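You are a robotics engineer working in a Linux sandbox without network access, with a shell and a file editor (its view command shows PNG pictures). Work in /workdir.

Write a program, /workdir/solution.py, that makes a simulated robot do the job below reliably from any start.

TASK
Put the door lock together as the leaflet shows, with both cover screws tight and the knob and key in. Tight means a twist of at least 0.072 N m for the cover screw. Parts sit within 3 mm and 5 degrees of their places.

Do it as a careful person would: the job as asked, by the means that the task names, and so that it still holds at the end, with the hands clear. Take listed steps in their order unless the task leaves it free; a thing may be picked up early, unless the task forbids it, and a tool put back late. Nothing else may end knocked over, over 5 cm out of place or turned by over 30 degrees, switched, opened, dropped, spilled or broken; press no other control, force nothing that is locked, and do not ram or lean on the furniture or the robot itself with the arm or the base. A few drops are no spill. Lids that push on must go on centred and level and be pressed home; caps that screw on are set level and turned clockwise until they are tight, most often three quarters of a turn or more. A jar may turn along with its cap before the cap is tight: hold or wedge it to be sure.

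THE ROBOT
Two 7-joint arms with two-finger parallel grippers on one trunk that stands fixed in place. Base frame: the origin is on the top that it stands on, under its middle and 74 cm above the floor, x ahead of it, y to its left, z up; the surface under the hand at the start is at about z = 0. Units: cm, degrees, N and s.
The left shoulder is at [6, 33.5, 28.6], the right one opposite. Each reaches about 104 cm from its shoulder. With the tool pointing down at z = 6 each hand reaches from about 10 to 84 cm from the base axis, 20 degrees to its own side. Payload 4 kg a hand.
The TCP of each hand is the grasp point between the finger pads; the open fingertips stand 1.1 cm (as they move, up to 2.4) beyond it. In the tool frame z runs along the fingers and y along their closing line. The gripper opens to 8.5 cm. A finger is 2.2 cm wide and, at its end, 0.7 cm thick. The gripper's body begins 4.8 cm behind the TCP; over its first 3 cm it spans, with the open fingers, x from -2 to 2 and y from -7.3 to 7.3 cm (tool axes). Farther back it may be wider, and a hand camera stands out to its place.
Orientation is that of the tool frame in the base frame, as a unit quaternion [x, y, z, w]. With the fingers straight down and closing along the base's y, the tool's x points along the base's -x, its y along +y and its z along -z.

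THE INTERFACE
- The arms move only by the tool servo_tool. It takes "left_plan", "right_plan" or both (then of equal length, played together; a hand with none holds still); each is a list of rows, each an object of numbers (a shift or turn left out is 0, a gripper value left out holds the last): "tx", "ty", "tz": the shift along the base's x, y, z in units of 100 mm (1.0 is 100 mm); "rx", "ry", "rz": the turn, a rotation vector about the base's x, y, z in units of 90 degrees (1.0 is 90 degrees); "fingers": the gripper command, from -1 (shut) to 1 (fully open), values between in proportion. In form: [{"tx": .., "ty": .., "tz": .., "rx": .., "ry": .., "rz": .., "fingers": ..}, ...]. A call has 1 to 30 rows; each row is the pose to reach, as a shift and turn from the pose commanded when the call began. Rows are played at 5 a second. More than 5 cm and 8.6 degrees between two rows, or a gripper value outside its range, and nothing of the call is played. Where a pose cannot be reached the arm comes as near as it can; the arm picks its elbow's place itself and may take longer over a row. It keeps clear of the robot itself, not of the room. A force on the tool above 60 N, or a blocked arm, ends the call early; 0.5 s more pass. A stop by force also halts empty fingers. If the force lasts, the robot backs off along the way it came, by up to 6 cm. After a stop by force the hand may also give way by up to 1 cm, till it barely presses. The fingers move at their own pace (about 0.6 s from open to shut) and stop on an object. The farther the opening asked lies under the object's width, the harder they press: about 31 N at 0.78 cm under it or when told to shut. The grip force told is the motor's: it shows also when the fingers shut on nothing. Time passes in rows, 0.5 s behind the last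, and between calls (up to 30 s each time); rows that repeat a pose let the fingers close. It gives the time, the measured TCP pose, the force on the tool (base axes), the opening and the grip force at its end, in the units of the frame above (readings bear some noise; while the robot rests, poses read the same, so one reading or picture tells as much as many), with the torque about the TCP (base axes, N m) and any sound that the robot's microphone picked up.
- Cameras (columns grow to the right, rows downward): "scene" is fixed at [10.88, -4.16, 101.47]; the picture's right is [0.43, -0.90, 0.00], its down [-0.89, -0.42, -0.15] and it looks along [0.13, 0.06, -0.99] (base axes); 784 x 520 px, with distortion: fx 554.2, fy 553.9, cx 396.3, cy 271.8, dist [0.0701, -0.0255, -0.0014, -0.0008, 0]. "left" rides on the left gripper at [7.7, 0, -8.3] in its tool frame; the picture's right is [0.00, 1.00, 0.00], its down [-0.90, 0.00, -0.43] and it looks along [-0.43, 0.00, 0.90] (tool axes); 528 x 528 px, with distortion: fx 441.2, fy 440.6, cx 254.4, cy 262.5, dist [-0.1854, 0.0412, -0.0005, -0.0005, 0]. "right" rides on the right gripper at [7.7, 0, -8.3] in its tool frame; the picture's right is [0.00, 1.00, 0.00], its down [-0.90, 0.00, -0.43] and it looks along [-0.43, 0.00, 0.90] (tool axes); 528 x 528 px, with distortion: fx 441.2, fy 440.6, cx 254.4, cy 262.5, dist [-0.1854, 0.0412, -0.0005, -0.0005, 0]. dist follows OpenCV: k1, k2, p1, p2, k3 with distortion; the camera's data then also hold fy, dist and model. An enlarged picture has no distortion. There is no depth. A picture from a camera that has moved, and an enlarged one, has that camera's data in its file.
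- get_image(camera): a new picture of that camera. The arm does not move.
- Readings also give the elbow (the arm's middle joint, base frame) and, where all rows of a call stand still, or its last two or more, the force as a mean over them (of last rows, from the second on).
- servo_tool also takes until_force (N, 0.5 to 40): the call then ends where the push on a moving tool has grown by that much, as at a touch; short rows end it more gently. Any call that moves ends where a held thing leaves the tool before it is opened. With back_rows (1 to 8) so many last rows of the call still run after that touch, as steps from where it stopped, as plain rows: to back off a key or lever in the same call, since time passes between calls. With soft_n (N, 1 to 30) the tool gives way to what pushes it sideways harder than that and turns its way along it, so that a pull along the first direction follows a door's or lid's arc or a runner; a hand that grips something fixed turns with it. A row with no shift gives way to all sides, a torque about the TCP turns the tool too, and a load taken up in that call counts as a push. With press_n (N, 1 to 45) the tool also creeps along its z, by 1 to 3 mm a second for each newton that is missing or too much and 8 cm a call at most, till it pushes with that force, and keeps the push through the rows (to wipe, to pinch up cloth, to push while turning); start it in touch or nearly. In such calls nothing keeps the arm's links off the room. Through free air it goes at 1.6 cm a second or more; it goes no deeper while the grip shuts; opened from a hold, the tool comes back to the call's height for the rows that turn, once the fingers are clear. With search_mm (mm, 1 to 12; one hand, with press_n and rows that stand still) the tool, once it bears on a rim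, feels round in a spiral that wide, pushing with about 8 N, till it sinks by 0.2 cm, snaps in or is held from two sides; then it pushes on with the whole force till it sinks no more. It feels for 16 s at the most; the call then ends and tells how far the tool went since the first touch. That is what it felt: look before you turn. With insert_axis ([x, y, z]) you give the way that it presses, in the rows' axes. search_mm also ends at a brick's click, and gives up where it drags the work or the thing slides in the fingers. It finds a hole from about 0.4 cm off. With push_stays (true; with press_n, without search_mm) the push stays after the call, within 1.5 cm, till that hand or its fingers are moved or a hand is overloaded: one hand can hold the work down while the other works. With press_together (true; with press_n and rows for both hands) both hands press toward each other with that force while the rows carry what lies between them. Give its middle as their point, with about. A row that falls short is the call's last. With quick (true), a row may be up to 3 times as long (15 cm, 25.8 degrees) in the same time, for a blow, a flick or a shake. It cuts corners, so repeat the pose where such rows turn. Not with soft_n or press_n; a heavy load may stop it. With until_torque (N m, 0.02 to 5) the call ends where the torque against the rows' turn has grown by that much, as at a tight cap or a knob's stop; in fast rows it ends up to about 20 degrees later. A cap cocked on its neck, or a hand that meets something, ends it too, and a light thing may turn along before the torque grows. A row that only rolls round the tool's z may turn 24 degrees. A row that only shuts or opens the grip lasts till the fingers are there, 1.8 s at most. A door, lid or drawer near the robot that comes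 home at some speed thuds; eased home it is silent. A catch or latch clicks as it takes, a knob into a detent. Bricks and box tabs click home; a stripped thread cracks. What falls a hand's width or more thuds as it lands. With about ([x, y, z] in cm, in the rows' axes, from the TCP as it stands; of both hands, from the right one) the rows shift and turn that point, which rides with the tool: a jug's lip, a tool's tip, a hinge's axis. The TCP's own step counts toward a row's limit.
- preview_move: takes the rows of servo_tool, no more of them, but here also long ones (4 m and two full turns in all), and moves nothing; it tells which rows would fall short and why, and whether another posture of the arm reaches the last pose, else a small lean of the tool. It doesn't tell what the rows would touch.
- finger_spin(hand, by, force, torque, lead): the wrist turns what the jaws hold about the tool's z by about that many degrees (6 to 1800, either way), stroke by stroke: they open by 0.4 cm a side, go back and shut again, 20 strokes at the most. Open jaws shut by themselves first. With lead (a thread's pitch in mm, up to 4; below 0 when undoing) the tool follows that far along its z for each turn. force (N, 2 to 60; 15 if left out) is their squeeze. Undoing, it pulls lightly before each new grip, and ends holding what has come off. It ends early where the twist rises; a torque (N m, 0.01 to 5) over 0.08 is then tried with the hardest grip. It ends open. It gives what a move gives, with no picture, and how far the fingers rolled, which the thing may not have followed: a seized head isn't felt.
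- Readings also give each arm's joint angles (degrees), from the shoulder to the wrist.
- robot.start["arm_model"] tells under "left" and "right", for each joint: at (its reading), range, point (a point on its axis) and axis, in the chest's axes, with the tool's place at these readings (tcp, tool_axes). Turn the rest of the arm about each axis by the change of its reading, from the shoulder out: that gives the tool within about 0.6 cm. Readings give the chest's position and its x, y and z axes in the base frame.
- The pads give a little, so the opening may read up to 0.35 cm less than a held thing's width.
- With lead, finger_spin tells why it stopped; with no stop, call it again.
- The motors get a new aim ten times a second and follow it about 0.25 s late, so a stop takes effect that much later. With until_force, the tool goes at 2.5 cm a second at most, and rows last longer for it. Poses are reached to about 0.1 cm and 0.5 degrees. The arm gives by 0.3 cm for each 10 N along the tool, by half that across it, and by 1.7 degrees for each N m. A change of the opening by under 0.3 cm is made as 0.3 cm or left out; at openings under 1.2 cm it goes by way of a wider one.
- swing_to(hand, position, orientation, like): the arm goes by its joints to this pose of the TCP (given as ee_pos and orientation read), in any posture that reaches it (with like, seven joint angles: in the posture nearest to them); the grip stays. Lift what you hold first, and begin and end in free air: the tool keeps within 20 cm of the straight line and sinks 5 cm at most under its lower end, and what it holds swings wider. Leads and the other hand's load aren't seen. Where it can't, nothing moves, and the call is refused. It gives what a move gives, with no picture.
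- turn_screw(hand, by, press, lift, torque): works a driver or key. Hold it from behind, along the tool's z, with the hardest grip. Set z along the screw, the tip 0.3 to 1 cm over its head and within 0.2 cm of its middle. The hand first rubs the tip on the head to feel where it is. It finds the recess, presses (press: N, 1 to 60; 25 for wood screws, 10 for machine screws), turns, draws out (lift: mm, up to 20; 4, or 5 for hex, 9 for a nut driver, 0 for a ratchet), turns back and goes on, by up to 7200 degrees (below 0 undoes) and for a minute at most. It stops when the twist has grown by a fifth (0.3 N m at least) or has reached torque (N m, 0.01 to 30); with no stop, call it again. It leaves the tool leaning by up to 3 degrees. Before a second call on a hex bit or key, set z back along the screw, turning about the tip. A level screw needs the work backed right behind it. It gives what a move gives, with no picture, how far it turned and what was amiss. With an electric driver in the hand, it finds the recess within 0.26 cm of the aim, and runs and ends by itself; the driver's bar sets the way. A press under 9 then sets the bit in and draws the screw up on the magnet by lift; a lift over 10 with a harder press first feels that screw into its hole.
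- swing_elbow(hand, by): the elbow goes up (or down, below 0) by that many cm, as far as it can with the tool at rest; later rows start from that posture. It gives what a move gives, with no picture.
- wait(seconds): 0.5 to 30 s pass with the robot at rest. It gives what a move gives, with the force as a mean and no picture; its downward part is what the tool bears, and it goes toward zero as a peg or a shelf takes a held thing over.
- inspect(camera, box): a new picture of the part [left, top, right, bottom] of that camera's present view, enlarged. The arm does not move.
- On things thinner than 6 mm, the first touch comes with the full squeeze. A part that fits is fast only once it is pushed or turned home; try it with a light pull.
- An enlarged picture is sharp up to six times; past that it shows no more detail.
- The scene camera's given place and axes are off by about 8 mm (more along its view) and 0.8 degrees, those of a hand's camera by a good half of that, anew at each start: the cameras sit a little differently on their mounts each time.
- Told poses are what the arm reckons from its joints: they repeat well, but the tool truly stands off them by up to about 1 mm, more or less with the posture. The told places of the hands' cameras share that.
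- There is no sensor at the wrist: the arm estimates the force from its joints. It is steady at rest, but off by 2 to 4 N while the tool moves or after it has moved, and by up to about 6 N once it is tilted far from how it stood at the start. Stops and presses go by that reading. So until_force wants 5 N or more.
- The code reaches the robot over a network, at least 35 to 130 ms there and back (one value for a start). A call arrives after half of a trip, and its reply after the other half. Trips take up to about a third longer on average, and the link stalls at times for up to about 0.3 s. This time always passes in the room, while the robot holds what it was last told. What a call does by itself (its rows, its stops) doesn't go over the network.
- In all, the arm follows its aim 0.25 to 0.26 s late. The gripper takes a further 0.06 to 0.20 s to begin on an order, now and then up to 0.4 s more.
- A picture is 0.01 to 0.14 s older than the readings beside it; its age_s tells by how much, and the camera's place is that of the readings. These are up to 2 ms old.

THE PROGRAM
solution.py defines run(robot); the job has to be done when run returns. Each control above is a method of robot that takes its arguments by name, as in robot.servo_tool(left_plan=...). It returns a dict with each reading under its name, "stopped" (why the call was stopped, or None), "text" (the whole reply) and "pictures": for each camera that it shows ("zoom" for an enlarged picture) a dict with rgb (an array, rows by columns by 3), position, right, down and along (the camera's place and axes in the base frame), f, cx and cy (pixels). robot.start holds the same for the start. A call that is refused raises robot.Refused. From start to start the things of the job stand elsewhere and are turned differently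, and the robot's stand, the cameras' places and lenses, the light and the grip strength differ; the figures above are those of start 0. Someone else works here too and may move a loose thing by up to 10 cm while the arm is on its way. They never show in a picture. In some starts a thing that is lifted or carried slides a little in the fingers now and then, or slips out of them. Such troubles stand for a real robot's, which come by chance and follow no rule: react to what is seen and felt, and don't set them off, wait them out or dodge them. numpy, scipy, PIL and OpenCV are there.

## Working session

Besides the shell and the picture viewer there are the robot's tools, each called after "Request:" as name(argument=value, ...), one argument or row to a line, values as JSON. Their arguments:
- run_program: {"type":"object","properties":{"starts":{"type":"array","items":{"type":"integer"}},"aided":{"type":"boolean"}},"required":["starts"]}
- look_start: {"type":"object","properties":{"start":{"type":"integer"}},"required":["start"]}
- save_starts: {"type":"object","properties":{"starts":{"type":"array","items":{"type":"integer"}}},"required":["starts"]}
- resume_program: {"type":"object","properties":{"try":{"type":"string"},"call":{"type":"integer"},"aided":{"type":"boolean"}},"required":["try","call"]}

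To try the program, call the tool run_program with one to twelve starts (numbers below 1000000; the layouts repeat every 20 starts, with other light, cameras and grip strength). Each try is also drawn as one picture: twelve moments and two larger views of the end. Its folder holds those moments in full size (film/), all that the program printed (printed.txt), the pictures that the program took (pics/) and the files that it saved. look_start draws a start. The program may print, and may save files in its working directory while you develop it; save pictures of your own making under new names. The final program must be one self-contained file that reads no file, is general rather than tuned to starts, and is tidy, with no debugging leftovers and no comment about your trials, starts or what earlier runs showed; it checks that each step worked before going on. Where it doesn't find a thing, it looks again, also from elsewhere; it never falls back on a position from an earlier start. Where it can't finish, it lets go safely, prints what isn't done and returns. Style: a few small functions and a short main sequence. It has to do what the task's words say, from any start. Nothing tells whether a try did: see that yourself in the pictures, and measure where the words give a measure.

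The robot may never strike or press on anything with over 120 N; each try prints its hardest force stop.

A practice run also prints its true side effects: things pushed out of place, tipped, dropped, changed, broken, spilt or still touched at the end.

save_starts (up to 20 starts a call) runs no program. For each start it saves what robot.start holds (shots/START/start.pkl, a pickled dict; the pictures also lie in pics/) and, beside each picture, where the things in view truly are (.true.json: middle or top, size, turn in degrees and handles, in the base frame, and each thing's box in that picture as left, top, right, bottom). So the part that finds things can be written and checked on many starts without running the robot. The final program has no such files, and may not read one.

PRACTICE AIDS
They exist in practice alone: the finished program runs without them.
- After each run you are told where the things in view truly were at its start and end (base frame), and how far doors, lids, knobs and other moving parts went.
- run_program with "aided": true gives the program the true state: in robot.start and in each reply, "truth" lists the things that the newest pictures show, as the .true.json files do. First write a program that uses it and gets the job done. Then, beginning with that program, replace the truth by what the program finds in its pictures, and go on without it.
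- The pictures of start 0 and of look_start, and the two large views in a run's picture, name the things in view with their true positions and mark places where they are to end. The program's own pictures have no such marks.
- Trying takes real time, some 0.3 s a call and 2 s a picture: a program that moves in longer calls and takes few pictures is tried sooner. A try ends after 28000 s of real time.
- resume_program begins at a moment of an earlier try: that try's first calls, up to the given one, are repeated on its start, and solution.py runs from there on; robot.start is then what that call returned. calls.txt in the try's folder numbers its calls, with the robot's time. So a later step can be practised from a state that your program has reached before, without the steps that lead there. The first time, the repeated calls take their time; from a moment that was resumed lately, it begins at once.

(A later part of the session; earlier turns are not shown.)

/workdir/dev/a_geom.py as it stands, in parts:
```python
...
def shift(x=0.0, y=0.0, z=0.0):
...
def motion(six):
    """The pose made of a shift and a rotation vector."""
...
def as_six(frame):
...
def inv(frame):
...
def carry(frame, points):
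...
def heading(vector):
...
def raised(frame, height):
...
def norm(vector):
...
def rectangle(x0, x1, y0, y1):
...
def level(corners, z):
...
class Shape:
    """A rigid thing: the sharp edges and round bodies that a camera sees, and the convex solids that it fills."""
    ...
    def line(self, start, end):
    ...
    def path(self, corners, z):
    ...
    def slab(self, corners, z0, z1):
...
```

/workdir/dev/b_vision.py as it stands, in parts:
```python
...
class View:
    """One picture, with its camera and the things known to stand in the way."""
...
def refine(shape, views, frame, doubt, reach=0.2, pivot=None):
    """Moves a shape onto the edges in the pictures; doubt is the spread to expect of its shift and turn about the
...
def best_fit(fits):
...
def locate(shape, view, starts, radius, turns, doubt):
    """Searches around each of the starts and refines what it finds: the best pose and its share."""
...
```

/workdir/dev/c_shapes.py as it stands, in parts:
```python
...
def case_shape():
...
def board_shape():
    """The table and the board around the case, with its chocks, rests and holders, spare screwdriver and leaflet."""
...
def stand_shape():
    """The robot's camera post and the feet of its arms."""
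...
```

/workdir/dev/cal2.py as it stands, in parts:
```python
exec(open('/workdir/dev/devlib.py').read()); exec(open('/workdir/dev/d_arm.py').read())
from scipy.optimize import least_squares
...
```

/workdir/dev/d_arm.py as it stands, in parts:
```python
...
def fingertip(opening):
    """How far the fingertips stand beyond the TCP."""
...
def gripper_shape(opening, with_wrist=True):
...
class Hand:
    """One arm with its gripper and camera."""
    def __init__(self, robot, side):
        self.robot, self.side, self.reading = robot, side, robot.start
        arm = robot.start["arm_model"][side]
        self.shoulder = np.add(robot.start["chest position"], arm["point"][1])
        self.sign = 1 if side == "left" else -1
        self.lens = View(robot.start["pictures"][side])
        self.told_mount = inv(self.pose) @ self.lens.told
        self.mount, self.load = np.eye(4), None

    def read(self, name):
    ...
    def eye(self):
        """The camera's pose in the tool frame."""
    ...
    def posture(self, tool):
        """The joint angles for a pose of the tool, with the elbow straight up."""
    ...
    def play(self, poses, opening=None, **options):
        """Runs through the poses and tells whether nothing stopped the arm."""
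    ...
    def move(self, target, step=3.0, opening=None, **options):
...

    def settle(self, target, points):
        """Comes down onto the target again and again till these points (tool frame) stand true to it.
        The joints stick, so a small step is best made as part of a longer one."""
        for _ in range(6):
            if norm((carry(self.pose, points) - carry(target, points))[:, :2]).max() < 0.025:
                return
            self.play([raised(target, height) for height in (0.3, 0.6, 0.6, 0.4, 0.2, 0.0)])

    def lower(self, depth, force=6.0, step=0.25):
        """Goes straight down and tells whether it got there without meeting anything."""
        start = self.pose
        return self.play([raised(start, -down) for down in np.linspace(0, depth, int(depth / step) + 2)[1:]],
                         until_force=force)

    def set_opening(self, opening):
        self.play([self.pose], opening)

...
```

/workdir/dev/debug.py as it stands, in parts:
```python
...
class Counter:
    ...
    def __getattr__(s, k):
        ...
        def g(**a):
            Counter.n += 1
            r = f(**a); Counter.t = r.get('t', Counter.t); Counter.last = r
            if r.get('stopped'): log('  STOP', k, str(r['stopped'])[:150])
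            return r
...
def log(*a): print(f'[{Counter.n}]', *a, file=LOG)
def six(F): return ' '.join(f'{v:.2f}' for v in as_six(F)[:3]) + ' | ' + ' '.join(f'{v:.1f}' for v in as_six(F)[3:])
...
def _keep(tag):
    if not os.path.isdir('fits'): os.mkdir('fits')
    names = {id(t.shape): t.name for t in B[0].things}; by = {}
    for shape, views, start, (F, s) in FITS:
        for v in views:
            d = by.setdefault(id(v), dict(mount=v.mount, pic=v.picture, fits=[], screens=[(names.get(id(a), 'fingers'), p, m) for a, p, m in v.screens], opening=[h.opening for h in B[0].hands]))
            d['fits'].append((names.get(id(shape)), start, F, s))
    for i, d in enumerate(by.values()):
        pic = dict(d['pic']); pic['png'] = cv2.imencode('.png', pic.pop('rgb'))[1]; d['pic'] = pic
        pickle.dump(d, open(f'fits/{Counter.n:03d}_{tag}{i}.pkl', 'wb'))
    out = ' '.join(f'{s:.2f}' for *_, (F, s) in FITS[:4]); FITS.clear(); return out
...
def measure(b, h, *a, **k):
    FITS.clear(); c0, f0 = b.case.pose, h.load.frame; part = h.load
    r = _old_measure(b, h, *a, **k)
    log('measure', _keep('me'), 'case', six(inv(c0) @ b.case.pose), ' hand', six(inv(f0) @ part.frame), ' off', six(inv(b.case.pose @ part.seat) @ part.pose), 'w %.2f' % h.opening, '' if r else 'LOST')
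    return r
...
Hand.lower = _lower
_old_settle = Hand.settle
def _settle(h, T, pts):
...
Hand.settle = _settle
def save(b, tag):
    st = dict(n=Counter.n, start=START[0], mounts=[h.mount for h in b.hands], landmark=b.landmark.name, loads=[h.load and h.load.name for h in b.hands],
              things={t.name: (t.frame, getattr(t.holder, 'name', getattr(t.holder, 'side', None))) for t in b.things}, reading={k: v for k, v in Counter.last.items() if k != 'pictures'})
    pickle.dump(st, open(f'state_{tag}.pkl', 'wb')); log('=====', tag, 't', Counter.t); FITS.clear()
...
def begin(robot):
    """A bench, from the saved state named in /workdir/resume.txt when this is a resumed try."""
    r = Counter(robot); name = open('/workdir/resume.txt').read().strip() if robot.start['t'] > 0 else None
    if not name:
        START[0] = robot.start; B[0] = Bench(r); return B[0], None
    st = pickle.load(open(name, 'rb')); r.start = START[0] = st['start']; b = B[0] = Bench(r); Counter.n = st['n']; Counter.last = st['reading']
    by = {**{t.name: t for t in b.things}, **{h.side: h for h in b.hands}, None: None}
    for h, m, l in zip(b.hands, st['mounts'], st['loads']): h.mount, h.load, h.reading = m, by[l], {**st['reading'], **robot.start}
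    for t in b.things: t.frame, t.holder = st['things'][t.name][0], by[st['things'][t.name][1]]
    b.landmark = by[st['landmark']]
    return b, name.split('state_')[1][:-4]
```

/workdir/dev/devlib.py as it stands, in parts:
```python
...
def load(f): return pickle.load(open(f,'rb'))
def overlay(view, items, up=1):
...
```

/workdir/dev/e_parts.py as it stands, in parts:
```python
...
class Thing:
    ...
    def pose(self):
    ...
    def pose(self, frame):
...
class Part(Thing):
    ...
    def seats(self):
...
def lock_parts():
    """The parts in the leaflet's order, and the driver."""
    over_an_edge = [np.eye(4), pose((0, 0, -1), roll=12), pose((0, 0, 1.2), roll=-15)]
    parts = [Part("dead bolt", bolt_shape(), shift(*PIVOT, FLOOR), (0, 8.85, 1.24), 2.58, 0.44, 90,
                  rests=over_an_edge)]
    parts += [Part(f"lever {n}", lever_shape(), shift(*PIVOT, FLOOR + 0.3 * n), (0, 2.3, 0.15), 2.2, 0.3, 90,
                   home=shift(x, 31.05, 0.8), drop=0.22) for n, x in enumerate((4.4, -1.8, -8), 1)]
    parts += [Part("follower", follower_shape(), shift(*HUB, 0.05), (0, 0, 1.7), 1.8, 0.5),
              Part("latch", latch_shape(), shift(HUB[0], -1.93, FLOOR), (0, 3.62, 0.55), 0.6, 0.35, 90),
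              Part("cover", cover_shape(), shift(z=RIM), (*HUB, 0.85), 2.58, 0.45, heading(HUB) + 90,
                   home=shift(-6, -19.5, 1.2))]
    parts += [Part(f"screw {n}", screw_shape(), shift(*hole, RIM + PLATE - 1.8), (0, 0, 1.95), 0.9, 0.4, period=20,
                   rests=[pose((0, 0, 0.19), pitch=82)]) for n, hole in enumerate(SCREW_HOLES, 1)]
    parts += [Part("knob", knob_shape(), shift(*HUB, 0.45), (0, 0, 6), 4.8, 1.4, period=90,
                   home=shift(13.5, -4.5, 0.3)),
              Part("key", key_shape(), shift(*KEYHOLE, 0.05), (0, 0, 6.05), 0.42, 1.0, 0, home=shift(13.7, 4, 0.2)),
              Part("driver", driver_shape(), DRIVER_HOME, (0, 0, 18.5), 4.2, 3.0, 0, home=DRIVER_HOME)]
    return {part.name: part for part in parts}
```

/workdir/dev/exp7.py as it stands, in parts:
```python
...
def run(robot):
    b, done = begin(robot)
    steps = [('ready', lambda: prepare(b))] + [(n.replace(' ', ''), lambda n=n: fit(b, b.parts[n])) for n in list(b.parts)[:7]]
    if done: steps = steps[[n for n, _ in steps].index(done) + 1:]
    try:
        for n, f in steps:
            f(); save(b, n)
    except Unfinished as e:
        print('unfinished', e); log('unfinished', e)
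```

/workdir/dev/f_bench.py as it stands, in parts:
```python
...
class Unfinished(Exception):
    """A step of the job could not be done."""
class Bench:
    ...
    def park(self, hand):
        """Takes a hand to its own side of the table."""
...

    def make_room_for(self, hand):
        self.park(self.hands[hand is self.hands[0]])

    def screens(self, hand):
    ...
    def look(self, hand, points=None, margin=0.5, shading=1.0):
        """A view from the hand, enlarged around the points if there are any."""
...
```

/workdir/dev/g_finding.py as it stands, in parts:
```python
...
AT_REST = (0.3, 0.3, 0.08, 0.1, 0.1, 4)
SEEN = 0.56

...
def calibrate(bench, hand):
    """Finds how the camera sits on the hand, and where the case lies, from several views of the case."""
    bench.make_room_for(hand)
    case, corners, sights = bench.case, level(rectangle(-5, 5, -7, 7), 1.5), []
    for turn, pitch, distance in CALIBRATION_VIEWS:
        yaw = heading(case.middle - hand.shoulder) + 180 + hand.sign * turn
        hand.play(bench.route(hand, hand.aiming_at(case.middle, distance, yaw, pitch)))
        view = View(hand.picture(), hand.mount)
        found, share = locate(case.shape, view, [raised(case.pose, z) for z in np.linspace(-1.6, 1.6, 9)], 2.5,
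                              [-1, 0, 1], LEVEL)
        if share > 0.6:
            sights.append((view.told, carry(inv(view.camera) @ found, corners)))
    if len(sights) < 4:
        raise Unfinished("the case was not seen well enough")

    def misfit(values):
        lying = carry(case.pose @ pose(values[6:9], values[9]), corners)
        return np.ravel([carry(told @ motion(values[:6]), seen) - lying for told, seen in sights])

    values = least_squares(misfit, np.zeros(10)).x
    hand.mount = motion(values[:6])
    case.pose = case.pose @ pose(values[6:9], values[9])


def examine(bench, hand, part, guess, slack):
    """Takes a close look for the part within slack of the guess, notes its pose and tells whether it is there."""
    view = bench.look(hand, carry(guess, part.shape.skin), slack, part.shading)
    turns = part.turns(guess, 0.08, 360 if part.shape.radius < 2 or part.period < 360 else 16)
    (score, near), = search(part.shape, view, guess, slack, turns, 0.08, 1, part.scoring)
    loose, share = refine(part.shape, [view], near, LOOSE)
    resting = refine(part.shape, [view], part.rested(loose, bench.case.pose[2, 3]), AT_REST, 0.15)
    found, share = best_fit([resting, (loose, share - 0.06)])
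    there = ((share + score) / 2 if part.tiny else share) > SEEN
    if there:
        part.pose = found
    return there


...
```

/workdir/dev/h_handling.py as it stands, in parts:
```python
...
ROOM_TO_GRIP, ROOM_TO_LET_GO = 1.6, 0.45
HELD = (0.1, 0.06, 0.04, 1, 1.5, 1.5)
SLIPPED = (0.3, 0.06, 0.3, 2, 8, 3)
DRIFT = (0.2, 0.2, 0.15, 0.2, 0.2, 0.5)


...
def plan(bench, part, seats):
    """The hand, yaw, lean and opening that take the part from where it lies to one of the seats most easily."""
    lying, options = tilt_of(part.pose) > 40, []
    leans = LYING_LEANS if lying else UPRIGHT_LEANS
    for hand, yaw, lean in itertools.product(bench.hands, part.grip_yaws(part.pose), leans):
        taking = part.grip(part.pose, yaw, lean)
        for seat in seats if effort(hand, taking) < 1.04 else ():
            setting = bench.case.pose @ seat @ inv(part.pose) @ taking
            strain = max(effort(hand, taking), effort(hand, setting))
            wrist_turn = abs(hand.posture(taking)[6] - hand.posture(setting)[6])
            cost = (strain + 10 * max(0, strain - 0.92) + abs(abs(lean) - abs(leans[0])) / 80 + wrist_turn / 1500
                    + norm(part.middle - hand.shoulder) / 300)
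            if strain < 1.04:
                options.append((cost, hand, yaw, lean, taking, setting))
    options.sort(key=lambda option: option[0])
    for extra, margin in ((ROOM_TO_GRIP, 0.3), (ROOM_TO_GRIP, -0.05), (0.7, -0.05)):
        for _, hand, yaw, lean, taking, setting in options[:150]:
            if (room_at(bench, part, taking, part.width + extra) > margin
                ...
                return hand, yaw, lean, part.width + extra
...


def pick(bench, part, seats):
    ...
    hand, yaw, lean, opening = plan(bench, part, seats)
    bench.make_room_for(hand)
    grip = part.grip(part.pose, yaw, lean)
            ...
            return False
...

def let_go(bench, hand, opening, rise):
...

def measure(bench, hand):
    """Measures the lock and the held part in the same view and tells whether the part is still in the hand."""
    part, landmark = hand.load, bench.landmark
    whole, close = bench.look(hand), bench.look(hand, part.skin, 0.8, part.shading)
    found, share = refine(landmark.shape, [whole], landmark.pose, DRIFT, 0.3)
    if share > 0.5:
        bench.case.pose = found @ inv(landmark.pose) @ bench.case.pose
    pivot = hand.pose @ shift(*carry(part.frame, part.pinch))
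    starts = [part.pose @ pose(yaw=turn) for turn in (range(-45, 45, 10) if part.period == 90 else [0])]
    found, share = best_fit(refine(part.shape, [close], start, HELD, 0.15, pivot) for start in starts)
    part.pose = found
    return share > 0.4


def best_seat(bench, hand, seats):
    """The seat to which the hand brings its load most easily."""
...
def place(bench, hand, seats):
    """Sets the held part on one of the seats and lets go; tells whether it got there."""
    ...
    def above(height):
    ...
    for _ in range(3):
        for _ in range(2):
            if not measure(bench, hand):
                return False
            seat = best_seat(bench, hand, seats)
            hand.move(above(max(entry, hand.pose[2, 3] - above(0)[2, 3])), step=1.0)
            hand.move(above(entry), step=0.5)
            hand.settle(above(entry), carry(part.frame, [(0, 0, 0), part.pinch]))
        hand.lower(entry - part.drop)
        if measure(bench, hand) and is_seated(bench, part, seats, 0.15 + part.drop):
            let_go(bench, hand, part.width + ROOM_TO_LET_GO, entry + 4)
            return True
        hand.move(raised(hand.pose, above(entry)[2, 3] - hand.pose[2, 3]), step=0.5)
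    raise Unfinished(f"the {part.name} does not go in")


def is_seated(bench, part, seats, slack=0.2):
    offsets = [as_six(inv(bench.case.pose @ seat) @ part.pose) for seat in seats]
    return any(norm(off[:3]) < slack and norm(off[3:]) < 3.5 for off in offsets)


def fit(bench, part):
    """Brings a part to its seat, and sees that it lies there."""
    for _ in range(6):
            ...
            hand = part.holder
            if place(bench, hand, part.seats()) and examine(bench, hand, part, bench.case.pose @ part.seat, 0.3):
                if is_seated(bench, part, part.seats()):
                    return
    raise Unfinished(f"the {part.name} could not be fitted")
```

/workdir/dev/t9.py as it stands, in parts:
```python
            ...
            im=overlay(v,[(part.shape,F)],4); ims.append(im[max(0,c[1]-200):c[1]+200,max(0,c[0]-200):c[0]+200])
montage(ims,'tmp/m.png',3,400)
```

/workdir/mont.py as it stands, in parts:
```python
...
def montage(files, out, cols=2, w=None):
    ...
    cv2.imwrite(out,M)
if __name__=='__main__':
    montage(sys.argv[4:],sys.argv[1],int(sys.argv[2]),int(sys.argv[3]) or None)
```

Request:
resume_program(
  try="runs/010_start0",
  call=50,
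)

```text
start 0: the program ran to its end; ended at 365 s after 125 calls; force stops 0; side effects: none; picture: runs/011_start0/film.png
truly, at the start (base frame, cm): dead bolt middle [18.0, 10.4, 1.5], turned 49.0 degrees; lock lever middle [26.0, 26.2, 2.0], turned -90.0 degrees; lock lever middle [32.2, 26.2, 2.0], turned -90.0 degrees; lock lever middle [38.4, 26.2, 2.0], turned -90.0 degrees; latch follower middle [42.3, 14.5, 2.2], turned -79.0 degrees; spring latch middle [47.5, 13.5, 1.9], turned -90.0 degrees; lock cover middle [28.0, -26.0, 2.9], turned -90.0 degrees; door knob middle [47.5, -11.0, 5.1], turned -90.0 degrees; door key middle [47.7, -2.5, 4.8], turned -90.0 degrees; cover screw middle [41.4, -15.6, 1.3], turned 35.0 degrees; cover screw middle [45.8, -21.2, 1.3], turned 51.0 degrees; electric cross screwdriver middle [46.9, -31.5, 16.9], turned -90.0 degrees; way bar (green end pushed in: it drives in; red: o middle [46.4, -31.5, 11.8], slid to 0.5 (shut -0.5, open 0.5); electric cross screwdriver shaft middle [47.0, -31.5, 6.5], turned to -0.0 degrees (shut 0.0, open 360.0); tool block middle [47.0, -31.5, 4.5], turned -90.0 degrees; lock leaflet middle [63.7, -6.5, 13.3], turned -90.0 degrees
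truly, at the end (base frame, cm): dead bolt middle [18.0, 10.4, 1.5], turned 49.0 degrees; lock lever middle [26.0, 26.2, 2.0], turned -90.0 degrees; latch follower middle [42.3, 14.5, 2.2], turned -79.0 degrees; spring latch middle [47.5, 13.5, 1.9], turned -90.0 degrees; lock cover middle [28.0, -26.0, 2.9], turned -90.0 degrees; cover screw middle [41.4, -15.6, 1.3], turned 35.0 degrees; cover screw middle [45.8, -21.2, 1.3], turned 51.0 degrees; lock case middle [34.0, -6.5, 2.5], turned -90.0 degrees; lock work board middle [36.5, -6.5, 2.3], turned -90.0 degrees; electric cross screwdriver middle [46.9, -31.5, 16.9], turned -90.0 degrees; way bar (green end pushed in: it drives in; red: o middle [46.4, -31.5, 11.8], slid to 0.5 (shut -0.5, open 0.5); tool block middle [47.0, -31.5, 4.5], turned -90.0 degrees; lock leaflet middle [63.7, -6.5, 13.3], turned -90.0 degrees; cross screwdriver middle [34.0, -41.5, 2.5], turned 0.0 degrees; washing tub middle [48.5, -62.5, 5.0], turned -90.0 degrees; orange gym shorts middle [49.5, -64.1, 4.1], its own corners (two of the hem, then the upper outer ends) [[53.2, -66.3, 0.6], [52.4, -58.1, 0.6], [52.0, -56.6, 3.2], [60.6, -65.2, 1.9]], the middle of its top edge [50.9, -57.1, 7.6], 17% lying open
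truly, parts that move: way bar (green end pushed in: it drives in; red: o slides from -5 (shut) to 5 (open) mm: 5 at the start, 5 to 5 on the way, 5 at the end; electric cross screwdriver shaft turns from 0 (shut) to 360 (open) degrees: -0 at the start, -0 to -0 on the way, -0 at the end
```

```bash
cd /workdir && grep -v travel runs/011_start0/log.txt | cut -d' ' -f2- | cut -c1-100; cat > dev/t11.py <<'EOF'
exec(open('/workdir/dev/devlib.py').read())
run=sys.argv[1]; case=case_shape()
def pads_shape(opening):
    shape, tip = Shape(0.1), fingertip(opening)
    for side in (-1, 1):
        inner, outer = side * opening / 2, side * (opening / 2 + 0.7)
        shape.slab(rectangle(-1.1, 1.1, inner, outer), tip - 3.75, tip)
        shape.path([(-1.1, inner), (1.1, inner), (1.1, outer)], tip)
        for x in (-1.1, 1.1):
            shape.line((x, inner, tip), (x, inner, tip - 3.7))
    return shape
for h in ('right','left'):
    S=[]
    for n in range(7):
        d=load(f'{run}/{h}_y{n}.pkl'); v=View(d['pic'],d['mount'],[(gripper_shape(6.0,False),d['tool'],.05)])
        F,s=locate(case,v,[d['case']],1,[0],(.5,.5,.5,2,2,2)); S.append((v.told,inv(v.camera)@F,d))
        print(h,n,round(s,2),as_six(F).round(2),'in tool',(d['tool'][:3,:3].T@(F-d['case'])[:3,3]).round(2))
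    corners=level(rectangle(-5,5,-7,7),1.5)
    def mis(x): return np.ravel([carry(t@d['mount']@motion(x[:6])@c,corners)-carry(d['case']@pose(x[6:9],x[9]),corners) for t,c,d in S]+[np.outer([1,0,0,0],x[:3])*.02])
    r=least_squares(mis,np.zeros(10)); eye=inv(S[0][2]['tool'])@S[0][0]@d['mount']
    print('rms',r.fun.std().round(3),'dmount',r.x.round(2),'shift of pads pt in tool',(carry(eye@motion(r.x[:6])@inv(eye),(0,0,2))-(0,0,2)).round(3))
    for n in range(3):
        d=load(f'{run}/{h}_p{n}.pkl'); v=View(d['pic'],d['mount'],shading=0.5); sh=pads_shape(d['w'])
        F,s=best_fit(refine(sh,[v],d['tool']@shift(x,0,z),(.2,.2,.2,.01,.01,.01),0.15,d['tool']) for x in (-.2,0,.2) for z in (-.2,0,.2))
        print('pads',round(d['w'],2),as_six(inv(d['tool'])@F).round(3)[:3],round(s,2))
EOF
python3 dev/t11.py runs/011_start0
```

```text
right hop [0. 0.] err [ 0.05  0.02 -0.15] [-0.  0.  0.]
right hop [0. 0.] err [ 0.07  0.01 -0.15] [ 0.11 -0.04 -0.11]
right hop [0.05 0.  ] err [-0.02 -0.01 -0.14] [ 0.11 -0.04  0.  ]
right hop [0.05 0.  ] err [ 0.04  0.03 -0.14] [ 0.11 -0.04  0.  ]
right hop [0.05 0.05] err [-0.01 -0.02 -0.11] [ 0.11 -0.04  0.  ]
right hop [-0.05  0.05] err [ 0.04 -0.01 -0.07] [ 0.11 -0.04  0.  ]
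right hop [-0.05 -0.05] err [-0.02 -0.03 -0.09] [ 0.11 -0.04  0.  ]
right hop [0. 0.] err [-0.02 -0.02 -0.09] [ 0.11 -0.04  0.  ]
right hop [0. 0.] err [ 0.03  0.07 -0.07] [ 0.11 -0.04  0.  ]
right big [0. 0.] err [ 0.    0.05 -0.05] [ 0.11 -0.04  0.  ]
right big [0. 0.] err [ 0.03  0.03 -0.12] [ 0.11 -0.04  0.  ]
right big [0.05 0.  ] err [-0.02  0.04 -0.09] [ 0.11 -0.04  0.  ]
right big [0.05 0.  ] err [ 0.01  0.03 -0.11] [ 0.11 -0.04  0.  ]
right big [0.05 0.05] err [-0.01  0.06 -0.06] [ 0.11 -0.04  0.  ]
right big [-0.05  0.05] err [ 0.04  0.   -0.15] [ 0.04  0.11 -0.  ]
right big [-0.05 -0.05] err [ 0.07  0.02 -0.1 ] [ 0.11 -0.04  0.  ]
right big [0. 0.] err [ 0.05  0.   -0.08] [ 0.11 -0.04  0.  ]
right big [0. 0.] err [ 0.04  0.   -0.09] [ 0.11 -0.04  0.  ]
right direct [0. 0.] err [ 0.06  0.01 -0.06] [ 0.11 -0.04  0.  ]
right direct [0. 0.] err [ 0.05  0.01 -0.06] [ 0.11 -0.04  0.  ]
right direct [0.05 0.  ] err [ 0.01  0.01 -0.06] [ 0.11 -0.04  0.  ]
right direct [0.05 0.  ] err [ 0.    0.01 -0.06] [ 0.11 -0.04  0.  ]
right direct [0.05 0.05] err [ 0.   -0.04 -0.06] [ 0.11 -0.04  0.  ]
right direct [-0.05  0.05] err [ 0.1  -0.04 -0.06] [ 0.11 -0.04  0.  ]
right direct [-0.05 -0.05] err [-0.01  0.02 -0.05] [ 0.11 -0.04  0.  ]
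right direct [0. 0.] err [ 0.04  0.02 -0.06] [ 0.11 -0.04  0.  ]
right direct [0. 0.] err [ 0.03  0.02 -0.05] [ 0.11 -0.04  0.  ]
left hop [0. 0.] err [ 0.04 -0.01  0.06] [ 0.  0. -0.]
left hop [0. 0.] err [0.03 0.   0.06] [ 0.  0. -0.]
left hop [0.05 0.  ] err [-0.04 -0.02  0.  ] [ 0.  0. -0.]
left hop [0.05 0.  ] err [-0.05 -0.01  0.06] [ 0.  0. -0.]
left hop [0.05 0.05] err [-0.09  0.01  0.06] [ 0.  0. -0.]
left hop [-0.05  0.05] err [-0.01 -0.02  0.1 ] [ 0.  0. -0.]
left hop [-0.05 -0.05] err [-0.04 -0.06  0.02] [ 0.  0. -0.]
left hop [0. 0.] err [ 0.   -0.07  0.1 ] [ 0.  0. -0.]
left hop [0. 0.] err [-0.01 -0.08  0.  ] [ 0.  0. -0.]
left big [0. 0.] err [-0.03 -0.04  0.04] [ 0.  0. -0.]
left big [0. 0.] err [-0.03 -0.06 -0.02] [ 0.  0. -0.]
left big [0.05 0.  ] err [-0.09 -0.03  0.05] [ 0.  0. -0.]
left big [0.05 0.  ] err [-0.05 -0.05  0.08] [ 0.  0. -0.]
left big [0.05 0.05] err [-0.03 -0.02  0.04] [ 0.  0. -0.]
left big [-0.05  0.05] err [-0.05 -0.03  0.08] [ 0.  0. -0.]
left big [-0.05 -0.05] err [-0.   -0.04  0.02] [ 0.  0. -0.]
left big [0. 0.] err [-0.04 -0.08  0.03] [ 0.  0. -0.]
left big [0. 0.] err [-0.05 -0.1   0.06] [ 0.  0. -0.]
left direct [0. 0.] err [-0.04 -0.1   0.07] [ 0.  0. -0.]
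left direct [0. 0.] err [-0.04 -0.1   0.06] [ 0.  0. -0.]
left direct [0.05 0.  ] err [ 0.01 -0.05  0.05] [ 0.  0. -0.]
left direct [0.05 0.  ] err [-0.   -0.04  0.05] [ 0.  0. -0.]
left direct [0.05 0.05] err [-0.03 -0.04  0.08] [ 0.03 -0.11 -0.  ]
left direct [-0.05  0.05] err [-0.03 -0.09  0.03] [ 0.  0. -0.]
left direct [-0.05 -0.05] err [-0.02  0.01  0.05] [ 0.  0. -0.]
left direct [0. 0.] err [-0.07 -0.04  0.04] [ 0.  0. -0.]
left direct [0. 0.] err [-0.07 -0.04  0.04] [ 0.  0. -0.]
right 0 0.78 [33.94 -6.39  0.94 -0.25  0.03 -0.09] in tool [ 0.    0.   -0.04]
right 1 0.76 [33.91 -6.4   0.91  0.16 -0.24 -0.1 ] in tool [-0.02  0.02 -0.01]
right 2 0.8 [33.96 -6.38  1.    0.09 -0.06 -0.09] in tool [ 0.02  0.01 -0.1 ]
right 3 0.82 [33.94 -6.41  0.96  0.13 -0.18 -0.05] in tool [-0.02 -0.01 -0.06]
right 4 0.79 [33.97 -6.39  0.98  0.02  0.08 -0.07] in tool [-0.03 -0.   -0.08]
right 5 0.74 [33.88 -6.46  0.92 -0.09 -0.29 -0.03] in tool [ 0.01  0.09 -0.02]
right 6 0.78 [33.97 -6.37  0.99  0.08  0.13 -0.13] in tool [-0.01  0.03 -0.09]
rms 0.026 dmount [ -1.48  -0.32   0.8   -0.13   4.96 -10.02  -0.01  -0.    -0.79  11.15] shift of pads pt in tool [ 0.006 -0.059  0.843]
pads 7.01 [ 0.126 -0.001  0.055] 0.69
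pads 4.03 [ 0.066 -0.     0.062] 0.59
pads 1.54 [-0.026  0.018 -0.136] 0.84
left 0 0.83 [34.01 -6.59  1.13 -0.22  0.03  0.15] in tool [-0.12 -0.18 -0.23]
left 1 0.77 [34.03 -6.63  1.12 -0.26 -0.15  0.07] in tool [ 0.15 -0.21 -0.22]
left 2 0.82 [34.02 -6.59  1.11 -0.01  0.15  0.18] in tool [ 0.21  0.05 -0.2 ]
left 3 0.82 [34.03 -6.58  1.11 -0.08 -0.08  0.16] in tool [ 0.04  0.2  -0.21]
left 4 0.91 [33.99 -6.56  1.11 -0.04  0.32  0.12] in tool [-0.17  0.07 -0.21]
left 5 0.57 [34.01 -6.63  0.9  -0.22  0.66  0.28] in tool [ 0.08 -0.24  0.  ]
left 6 0.78 [34.03 -6.56  1.11 -0.12 -0.02  0.19] in tool [-0.02  0.19 -0.21]
rms 0.046 dmount [-0.22 -0.52  1.1  -0.05  0.78 -1.6   0.08 -0.2  -1.03  2.  ] shift of pads pt in tool [-0.008  0.013  1.213]
pads 7.04 [-0.009  0.147 -0.15 ] 0.68
pads 4.03 [ 0.264  0.07  -0.384] 0.58
pads 1.54 [-0.227 -0.035 -0.175] 0.41
```

```bash
cd /workdir && cat > vf.py <<'EOF'
"""python3 vf.py cols width [-n] [-a] files...: best fits drawn on the saved views -> tmp/m.png"""
exec(open('/workdir/dev/devlib.py').read())
from mont import montage
SH={**{n:p.shape for n,p in lock_parts().items()},'case':case_shape(),'board':board_shape(),'stand':stand_shape()}
def loadfit(f,shading=None):
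    d=load(f); pic=d['pic']; pic['rgb']=cv2.imdecode(pic['png'],1); side=0 if d.get('side','')=='left' else 1
    w=d.get('w') or min(d['opening'])
    scr=[(gripper_shape(round(w,1),False) if n=='fingers' else SH[n],p,m) for n,p,m in d['screens']]
    tiny=any(n and 'screw' in n for n,*_ in d['fits'])
    return View(pic,d['mount'],scr,shading or (.25 if tiny else 1)),d
if __name__=='__main__':
    ims=[]; a=sys.argv[3:]
    for f in [x for x in a if x[0]!='-']:
        v,d=loadfit(f); best={}
        for n,st,F,s in d['fits']:
            if n and s>best.get(n,(0,-1))[1]: best[n]=(F,s)
        im=overlay(v,[] if '-n' in a else [(SH[n],F) for n,(F,s) in best.items()],2)
        cv2.putText(im,f.split('/')[-1][:-4]+' '+' '.join(f'{s:.2f}' for F,s in best.values()),(5,40),0,1.3,(0,255,255),3); ims.append(im)
    montage(ims,'tmp/m.png',int(sys.argv[1]),int(sys.argv[2]))
EOF
ls runs/010_start0/fits | tr '\n' ' '; cd runs/010_start0/fits; cd /workdir; F=runs/010_start0/fits; python3 vf.py 3 520 $F/089_me0.pkl $F/089_me1.pkl $F/092_ex0.pkl $F/098_ex0.pkl $F/138_me0.pkl $F/155_me0.pkl; cat runs/010_start0/pics/088*.json | head -c 700
```

```text
032_ex0.pkl 032_ex1.pkl 032_ex10.pkl 032_ex11.pkl 032_ex2.pkl 032_ex3.pkl 032_ex4.pkl 032_ex5.pkl 032_ex6.pkl 032_ex7.pkl 032_ex8.pkl 032_ex9.pkl 036_ex0.pkl 037_ex0.pkl 038_ex0.pkl 039_ex0.pkl 040_ex0.pkl 041_ex0.pkl 045_ex0.pkl 050_ex0.pkl 054_ex0.pkl 059_ex0.pkl 064_ex0.pkl 066_ex0.pkl 072_me0.pkl 072_me1.pkl 078_me0.pkl 078_me1.pkl 089_me0.pkl 089_me1.pkl 092_ex0.pkl 096_ex0.pkl 098_ex0.pkl 104_ex0.pkl 106_ex0.pkl 112_ex0.pkl 114_ex0.pkl 120_ex0.pkl 122_ex0.pkl 128_me0.pkl 128_me1.pkl 133_me0.pkl 133_me1.pkl 138_me0.pkl 138_me1.pkl 141_ex0.pkl 147_ex0.pkl 149_ex0.pkl 155_me0.pkl 155_me1.pkl 165_me0.pkl 165_me1.pkl 176_me0.pkl 176_me1.pkl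 179_ex0.pkl cat: 'runs/010_start0/pics/088*.json': No such file or directory
```

View /workdir/tmp/m.png

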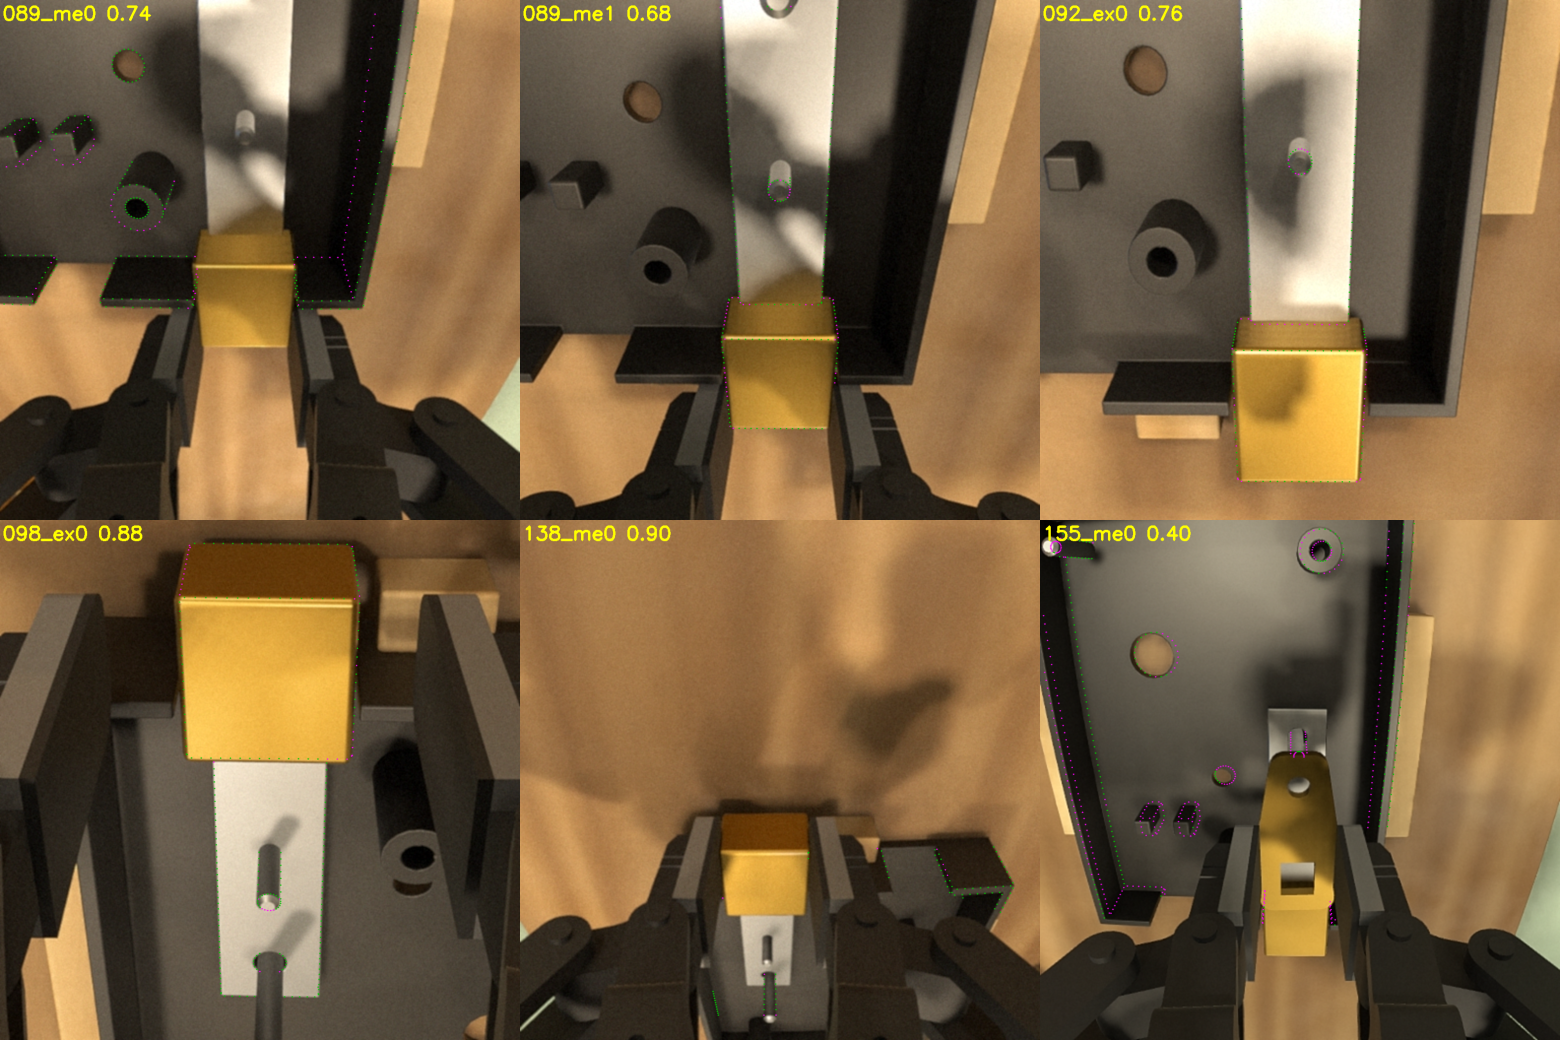

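```bash
cd /workdir && head -c 600 runs/010_start0/pics/$(ls runs/010_start0/pics | grep zoom.json | head -1); echo; python3 - <<'EOF'
p='/workdir/dev/d_arm.py'; s=open(p).read()
a=s.index('    def settle('); b=s.index('    def lower(')
s=s[:a]+s[b:]
s=s.replace('''    def set_opening(''','''    def feel_in(self, force=7.0):
        """Feels around for the hole under the load and presses the load in till it sinks no more."""
        down = (0.0, 0.0, -1.0)
        self.play([self.pose] * 3, press_n=force, search_mm=3, insert_axis=list(down))

    def set_opening(''')
s=s.replace("self.mount, self.load = np.eye(4), None","self.mount, self.load, self.case_pose = np.eye(4), None, None")
open(p,'w').write(s)
p='/workdir/dev/f_bench.py'; s=open(p).read()
s=s.replace('''    def make_room_for(self, hand):
        self.park(self.hands[hand is self.hands[0]])
''','''    def work_with(self, hand):
        """Parks the other hand. Each arm reckons the places on the table a little differently."""
        self.park(self.hands[hand is self.hands[0]])
        if hand.case_pose is not None:
            self.case.pose = hand.case_pose
''')
open(p,'w').write(s)
p='/workdir/dev/g_finding.py'; s=open(p).read()
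s=s.replace('make_room_for','work_with').replace("    case.pose = case.pose @ pose(values[6:9], values[9])","    case.pose = hand.case_pose = case.pose @ pose(values[6:9], values[9])")
s=s.replace('''def examine(''','''def register(bench, hand):
    """Measures anew where the lock lies for this hand in its present posture."""
    landmark, view = bench.landmark, bench.look(hand)
    found, share = best_fit([refine(landmark.shape, [view], landmark.pose, DRIFT, 0.12),
                             locate(landmark.shape, view, [landmark.pose], 0.5, [0], DRIFT)])
    if share > SEEN:
        bench.case.pose = hand.case_pose = found @ inv(landmark.pose) @ bench.case.pose


def examine(''')
s=s.replace("SEEN = 0.56","DRIFT = (0.2, 0.2, 0.1, 0.05, 0.05, 0.4)\nSEEN = 0.56")
open(p,'w').write(s)
p='/workdir/dev/h_handling.py'; s=open(p).read()
s=s.replace('make_room_for','work_with').replace("DRIFT = (0.2, 0.2, 0.15, 0.2, 0.2, 0.5)\n","")
s=s.replace("""                    + norm(part.middle - hand.shoulder) / 300)""","""                    + norm(part.middle - hand.shoulder) / 300
                    + norm((setting @ hand.eye - bench.case.pose)[:2, 3]) / 50)""")
a=s.index('def measure('); b=s.index('def best_seat')
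s=s[:a]+'''def measure(bench, hand):
    """Measures the lock and the held part from the same place and tells whether the part is still in the hand."""
    part = hand.load
    register(bench, hand)
    view = bench.look(hand, part.skin, 0.8, part.shading)
    pivot = hand.pose @ shift(*carry(part.frame, part.pinch))
    starts = [part.pose @ pose(yaw=turn) for turn in (range(-45, 45, 10) if part.period == 90 else [0])]
    found, share = best_fit(refine(part.shape, [view], start, HELD, 0.15, pivot) for start in starts)
    part.pose = found
    return share > 0.4


'''+s[b:]
a=s.index('        for _ in range(2):\n            if not measure'); b=s.index('def fit(')
s=s[:a]+'''        for _ in range(2):
            if not measure(bench, hand):
                return False
            seat = best_seat(bench, hand, seats)
            hand.move(above(max(entry, hand.pose[2, 3] - above(0)[2, 3])), step=1.0)
            hand.move(above(entry), step=0.5)
        hand.lower(entry - part.drop)
        if part.across != 90 and hand.pose[2, 3] > above(0.2)[2, 3]:
            hand.feel_in()
        if measure(bench, hand) and is_seated(bench, part, seats, part.drop):
            let_go(bench, hand, part.width + ROOM_TO_LET_GO, entry + 4)
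            return True
        hand.move(raised(hand.pose, above(entry)[2, 3] - hand.pose[2, 3]), step=0.5)
    raise Unfinished(f"the {part.name} does not go in")


def is_seated(bench, part, seats, gap=0.0):
    offsets = [as_six(inv(bench.case.pose @ seat) @ part.pose) for seat in seats]
    return any(norm(off[:2]) < 0.25 and abs(off[2]) < 0.3 + gap and norm(off[3:]) < 3.5 for off in offsets)


'''+s[b:]
s=s.replace('''            if place(bench, hand, part.seats()) and examine(bench, hand, part, bench.case.pose @ part.seat, 0.3):
                if is_seated(bench, part, part.seats()):
                    return
''','''            if place(bench, hand, part.seats()):
                register(bench, hand)
                if examine(bench, hand, part, part.pose, 0.3) and is_seated(bench, part, part.seats()):
                    return
''')
open(p,'w').write(s)
p='/workdir/dev/debug.py'; s=open(p).read()
a=s.index('_old_settle'); b=s.index('def save')
s=s[:a]+'''_old_feel = Hand.feel_in
def _feel(h, *a, **k):
    s = h.pose; r = _old_feel(h, *a, **k); log('feel went', (h.pose - s)[:3, 3].round(2), 'F', h.read('ft_force'), h.reading['text'][:260].replace('\\n', ' ')); return r
Hand.feel_in = _feel
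_old_register = register
def register(b, h):
    FITS.clear(); c0 = b.case.pose; r = _old_register(b, h); log(' reg', _keep('rg'), six(inv(c0) @ b.case.pose)); return r
'''+s[b:]
s=s.replace("""'case', six(inv(c0) @ b.case.pose), ' hand',""","""'hand',""")
s=s.replace("mounts=[h.mount for h in b.hands]","mounts=[(h.mount, h.case_pose) for h in b.hands]").replace("h.mount, h.load, h.reading = m,","(h.mount, h.case_pose), h.load, h.reading = m,")
s=s.replace("opening=[h.opening for h in B[0].hands]))","opening=[h.opening for h in B[0].hands], case=B[0].case.pose, w=min(B[0].hands, key=lambda h: norm(h.pose[:3, 3] - v.told[:3, 3])).opening))")
s=s.replace("str(r['stopped'])[:150]","str(r['stopped'])[:90]")
open(p,'w').write(s)
p='/workdir/dev/exp7.py'; s=open(p).read()
s=s.replace("list(b.parts)[:7]]","list(b.parts)[:7] + ['knob', 'key']]").replace("            f(); save(b, n)","            f()\n            if n == 'cover': b.landmark = b.parts['cover']\n            if n == 'follower': b.parts['knob'].seat = shift(z=0.4) @ pose(b.parts['follower'].frame[:3, 3] * (1, 1, 0) + (0, 0, .05), heading(b.parts['follower'].frame[:, 0]))\n            save(b, n)")
open(p,'w').write(s)
p='/workdir/dev/e_parts.py'; s=open(p).read()
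s=s.replace("(0, 8.85, 1.24)","(0, 8.95, 1.24)").replace("FLOOR + 0.3 * n)","FLOOR + 0.1 + 0.3 * n)").replace("(0, 3.62, 0.55)","(0, 3.67, 0.55)").replace("-1.93","-1.95")
open(p,'w').write(s)
EOF
./build.sh debug.py exp7.py
```

```text
{"position": [32.67, -7.53, 43.12], "right": [1.0, 0.0019, 0.0072], "down": [0.0019, -1.0, 0.0034], "along": [0.0072, -0.0034, -1.0], "f": 2380.4, "cx": -694.3, "cy": 66.6, "age_s": 0.065}
1264 ../solution.py
```

Request:
run_program(
  starts=[0,6],
  aided=true,
)

```text
start 0: the program crashed; ended at 179 s after 91 calls; force stops 0; side effects: none; picture: runs/012_start0/film.png
truly, at the start (base frame, cm): dead bolt middle [18.0, 10.4, 1.5], turned 49.0 degrees; lock lever middle [26.0, 26.2, 2.0], turned -90.0 degrees; lock lever middle [32.2, 26.2, 2.0], turned -90.0 degrees; lock lever middle [38.4, 26.2, 2.0], turned -90.0 degrees; latch follower middle [42.3, 14.5, 2.2], turned -79.0 degrees; spring latch middle [47.5, 13.5, 1.9], turned -90.0 degrees; lock cover middle [28.0, -26.0, 2.9], turned -90.0 degrees; door knob middle [47.5, -11.0, 5.1], turned -90.0 degrees; door key middle [47.7, -2.5, 4.8], turned -90.0 degrees; cover screw middle [41.4, -15.6, 1.3], turned 35.0 degrees; cover screw middle [45.8, -21.2, 1.3], turned 51.0 degrees; electric cross screwdriver middle [46.9, -31.5, 16.9], turned -90.0 degrees; way bar (green end pushed in: it drives in; red: o middle [46.4, -31.5, 11.8], slid to 0.5 (shut -0.5, open 0.5); electric cross screwdriver shaft middle [47.0, -31.5, 6.5], turned to -0.0 degrees (shut 0.0, open 360.0); tool block middle [47.0, -31.5, 4.5], turned -90.0 degrees; lock leaflet middle [63.7, -6.5, 13.3], turned -90.0 degrees
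truly, at the end (base frame, cm): dead bolt middle [31.6, -2.4, 2.3], turned -90.0 degrees; lock lever middle [26.0, 26.2, 2.0], turned -90.0 degrees; lock lever middle [32.2, 26.2, 2.0], turned -90.0 degrees; lock lever middle [37.3, 26.0, 1.7], turned -90.0 degrees; latch follower middle [42.3, 14.5, 2.2], turned -79.0 degrees; spring latch middle [47.5, 13.5, 1.9], turned -90.0 degrees; lock cover middle [28.0, -26.0, 2.9], turned -90.0 degrees; door knob middle [47.5, -11.0, 5.1], turned -90.0 degrees; door key middle [47.7, -2.5, 4.8], turned -90.0 degrees; cover screw middle [41.4, -15.6, 1.3], turned 35.0 degrees; cover screw middle [45.8, -21.2, 1.3], turned 51.0 degrees; electric cross screwdriver middle [46.9, -31.5, 16.9], turned -90.0 degrees; way bar (green end pushed in: it drives in; red: o middle [46.4, -31.5, 11.8], slid to 0.5 (shut -0.5, open 0.5); tool block middle [47.0, -31.5, 4.5], turned -90.0 degrees; cross screwdriver middle [34.0, -41.5, 2.5], turned 0.0 degrees; lock work board middle [36.5, -6.5, 2.3], turned -90.0 degrees
truly, parts that move: way bar (green end pushed in: it drives in; red: o slides from -5 (shut) to 5 (open) mm: 5 at the start, 5 to 5 on the way, 5 at the end; electric cross screwdriver shaft turns from 0 (shut) to 360 (open) degrees: -0 at the start, -0 to -0 on the way, 0 at the end
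Traceback (most recent call last):
  File "solution.py", line 1259, in run
    f()
    ~^^
  File "solution.py", line 1255, in <lambda>
    steps = [('ready', lambda: prepare(b))] + [(n.replace(' ', ''), lambda n=n: fit(b, b.parts[n])) for n in list(b.parts)[:7] + ['knob', 'key']]
                                                                                ~~~^^^^^^^^^^^^^^^
  File "solution.py", line 1153, in fit
    survey(bench, [part])
    ~~~~~~^^^^^^^^^^^^^^^
  File "solution.py", line 1006, in survey
    hand = go_above(bench, x, y)
  File "solution.py", line 925, in go_above
    bench.travel(hand, hand.aiming_at(np.array([x, y, 0]), HIGH + 11, 90 * hand.sign, 25.5))
    ~~~~~~~~~~~~^^^^^^^^^^^^^^^^^^^^^^^^^^^^^^^^^^^^^^^^^^^^^^^^^^^^^^^^^^^^^^^^^^^^^^^^^^^^
  File "solution.py", line 1185, in new
    r = old(*a, **k); after(r, *a, **k); return r
  File "solution.py", line 886, in travel
    return hand.play(self.route(hand, target), opening)
                     ~~~~~~~~~~^^^^^^^^^^^^^^
  File "solution.py", line 876, in route
    if all(self.clearance(shape, tool @ frame, [load]) > 1.2 for tool in across for shape, frame in movers):
       ~~~^^^^^^^^^^^^^^^^^^^^^^^^^^^^^^^^^^^^^^^^^^^^^^^^^^^^^^^^^^^^^^^^^^^^^^^^^^^^^^^^^^^^^^^^^^^^^^^^^
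  File "solution.py", line 876, in <genexpr>
    if all(self.clearance(shape, tool @ frame, [load]) > 1.2 for tool in across for shape, frame in movers):
                                 ~~~~~^~~~~~~
ValueError: matmul: Input operand 1 does not have enough dimensions (has 0, gufunc core with signature (n?,k),(k,m?)->(n?,m?) requires 1)

start 6: the program ran to its end; ended at 395 s after 180 calls; force stops 0; side effects: none; picture: runs/012_start6/film.png
truly, at the start (base frame, cm): dead bolt middle [21.5, 12.3, 1.9], turned 177.0 degrees; lock lever middle [26.0, 26.2, 2.0], turned -90.0 degrees; lock lever middle [32.2, 26.2, 2.0], turned -90.0 degrees; lock lever middle [38.4, 26.2, 2.0], turned -90.0 degrees; latch follower middle [38.6, 17.0, 2.2], turned -39.0 degrees; spring latch middle [47.2, 14.2, 1.9], turned -73.0 degrees; lock cover middle [28.0, -26.0, 2.9], turned -90.0 degrees; door knob middle [45.5, -15.6, 4.8], turned -5.0 degrees; door key middle [47.7, -2.5, 4.8], turned -90.0 degrees; cover screw middle [48.5, -22.8, 1.3], turned -79.0 degrees; cover screw middle [51.7, -0.6, 1.3], turned 41.0 degrees; electric cross screwdriver middle [46.9, -31.5, 16.9], turned -90.0 degrees; way bar (green end pushed in: it drives in; red: o middle [46.4, -31.5, 11.8], slid to 0.5 (shut -0.5, open 0.5); lock leaflet middle [63.7, -6.5, 13.3], turned -90.0 degrees; lock work board middle [36.5, -6.5, 2.3], turned -90.0 degrees; lock case middle [34.0, -6.5, 2.5], turned -90.0 degrees
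truly, at the end (base frame, cm): dead bolt middle [31.6, -2.4, 2.3], turned -89.0 degrees; lock lever middle [26.0, 26.2, 2.0], turned -90.0 degrees; lock lever middle [32.2, 26.2, 2.0], turned -90.0 degrees; spring latch middle [47.2, 14.2, 1.9], turned -72.0 degrees; lock cover middle [28.0, -26.0, 2.9], turned -90.0 degrees; door knob middle [45.5, -15.6, 4.8], turned -5.0 degrees; cover screw middle [48.5, -22.8, 1.3], turned -79.0 degrees; lock case middle [34.0, -6.5, 2.5], turned -90.0 degrees; lock work board middle [36.5, -6.5, 2.3], turned -90.0 degrees; electric cross screwdriver middle [46.9, -31.5, 16.9], turned -90.0 degrees; way bar (green end pushed in: it drives in; red: o middle [46.4, -31.5, 11.8], slid to 0.5 (shut -0.5, open 0.5); electric cross screwdriver shaft middle [47.0, -31.5, 6.5], turned to 0.0 degrees (shut 0.0, open 360.0); tool block middle [47.0, -31.5, 4.5], turned -90.0 degrees; cross screwdriver middle [34.0, -41.5, 2.5], turned 0.0 degrees; lock leaflet middle [63.7, -6.5, 13.3], turned -90.0 degrees; washing tub middle [48.5, -62.5, 5.0], turned -90.0 degrees
truly, parts that move: way bar (green end pushed in: it drives in; red: o slides from -5 (shut) to 5 (open) mm: 5 at the start, 5 to 5 on the way, 5 at the end; electric cross screwdriver shaft turns from 0 (shut) to 360 (open) degrees: -0 at the start, -0 to -0 on the way, 0 at the end
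unfinished the dead bolt could not be fitted
```

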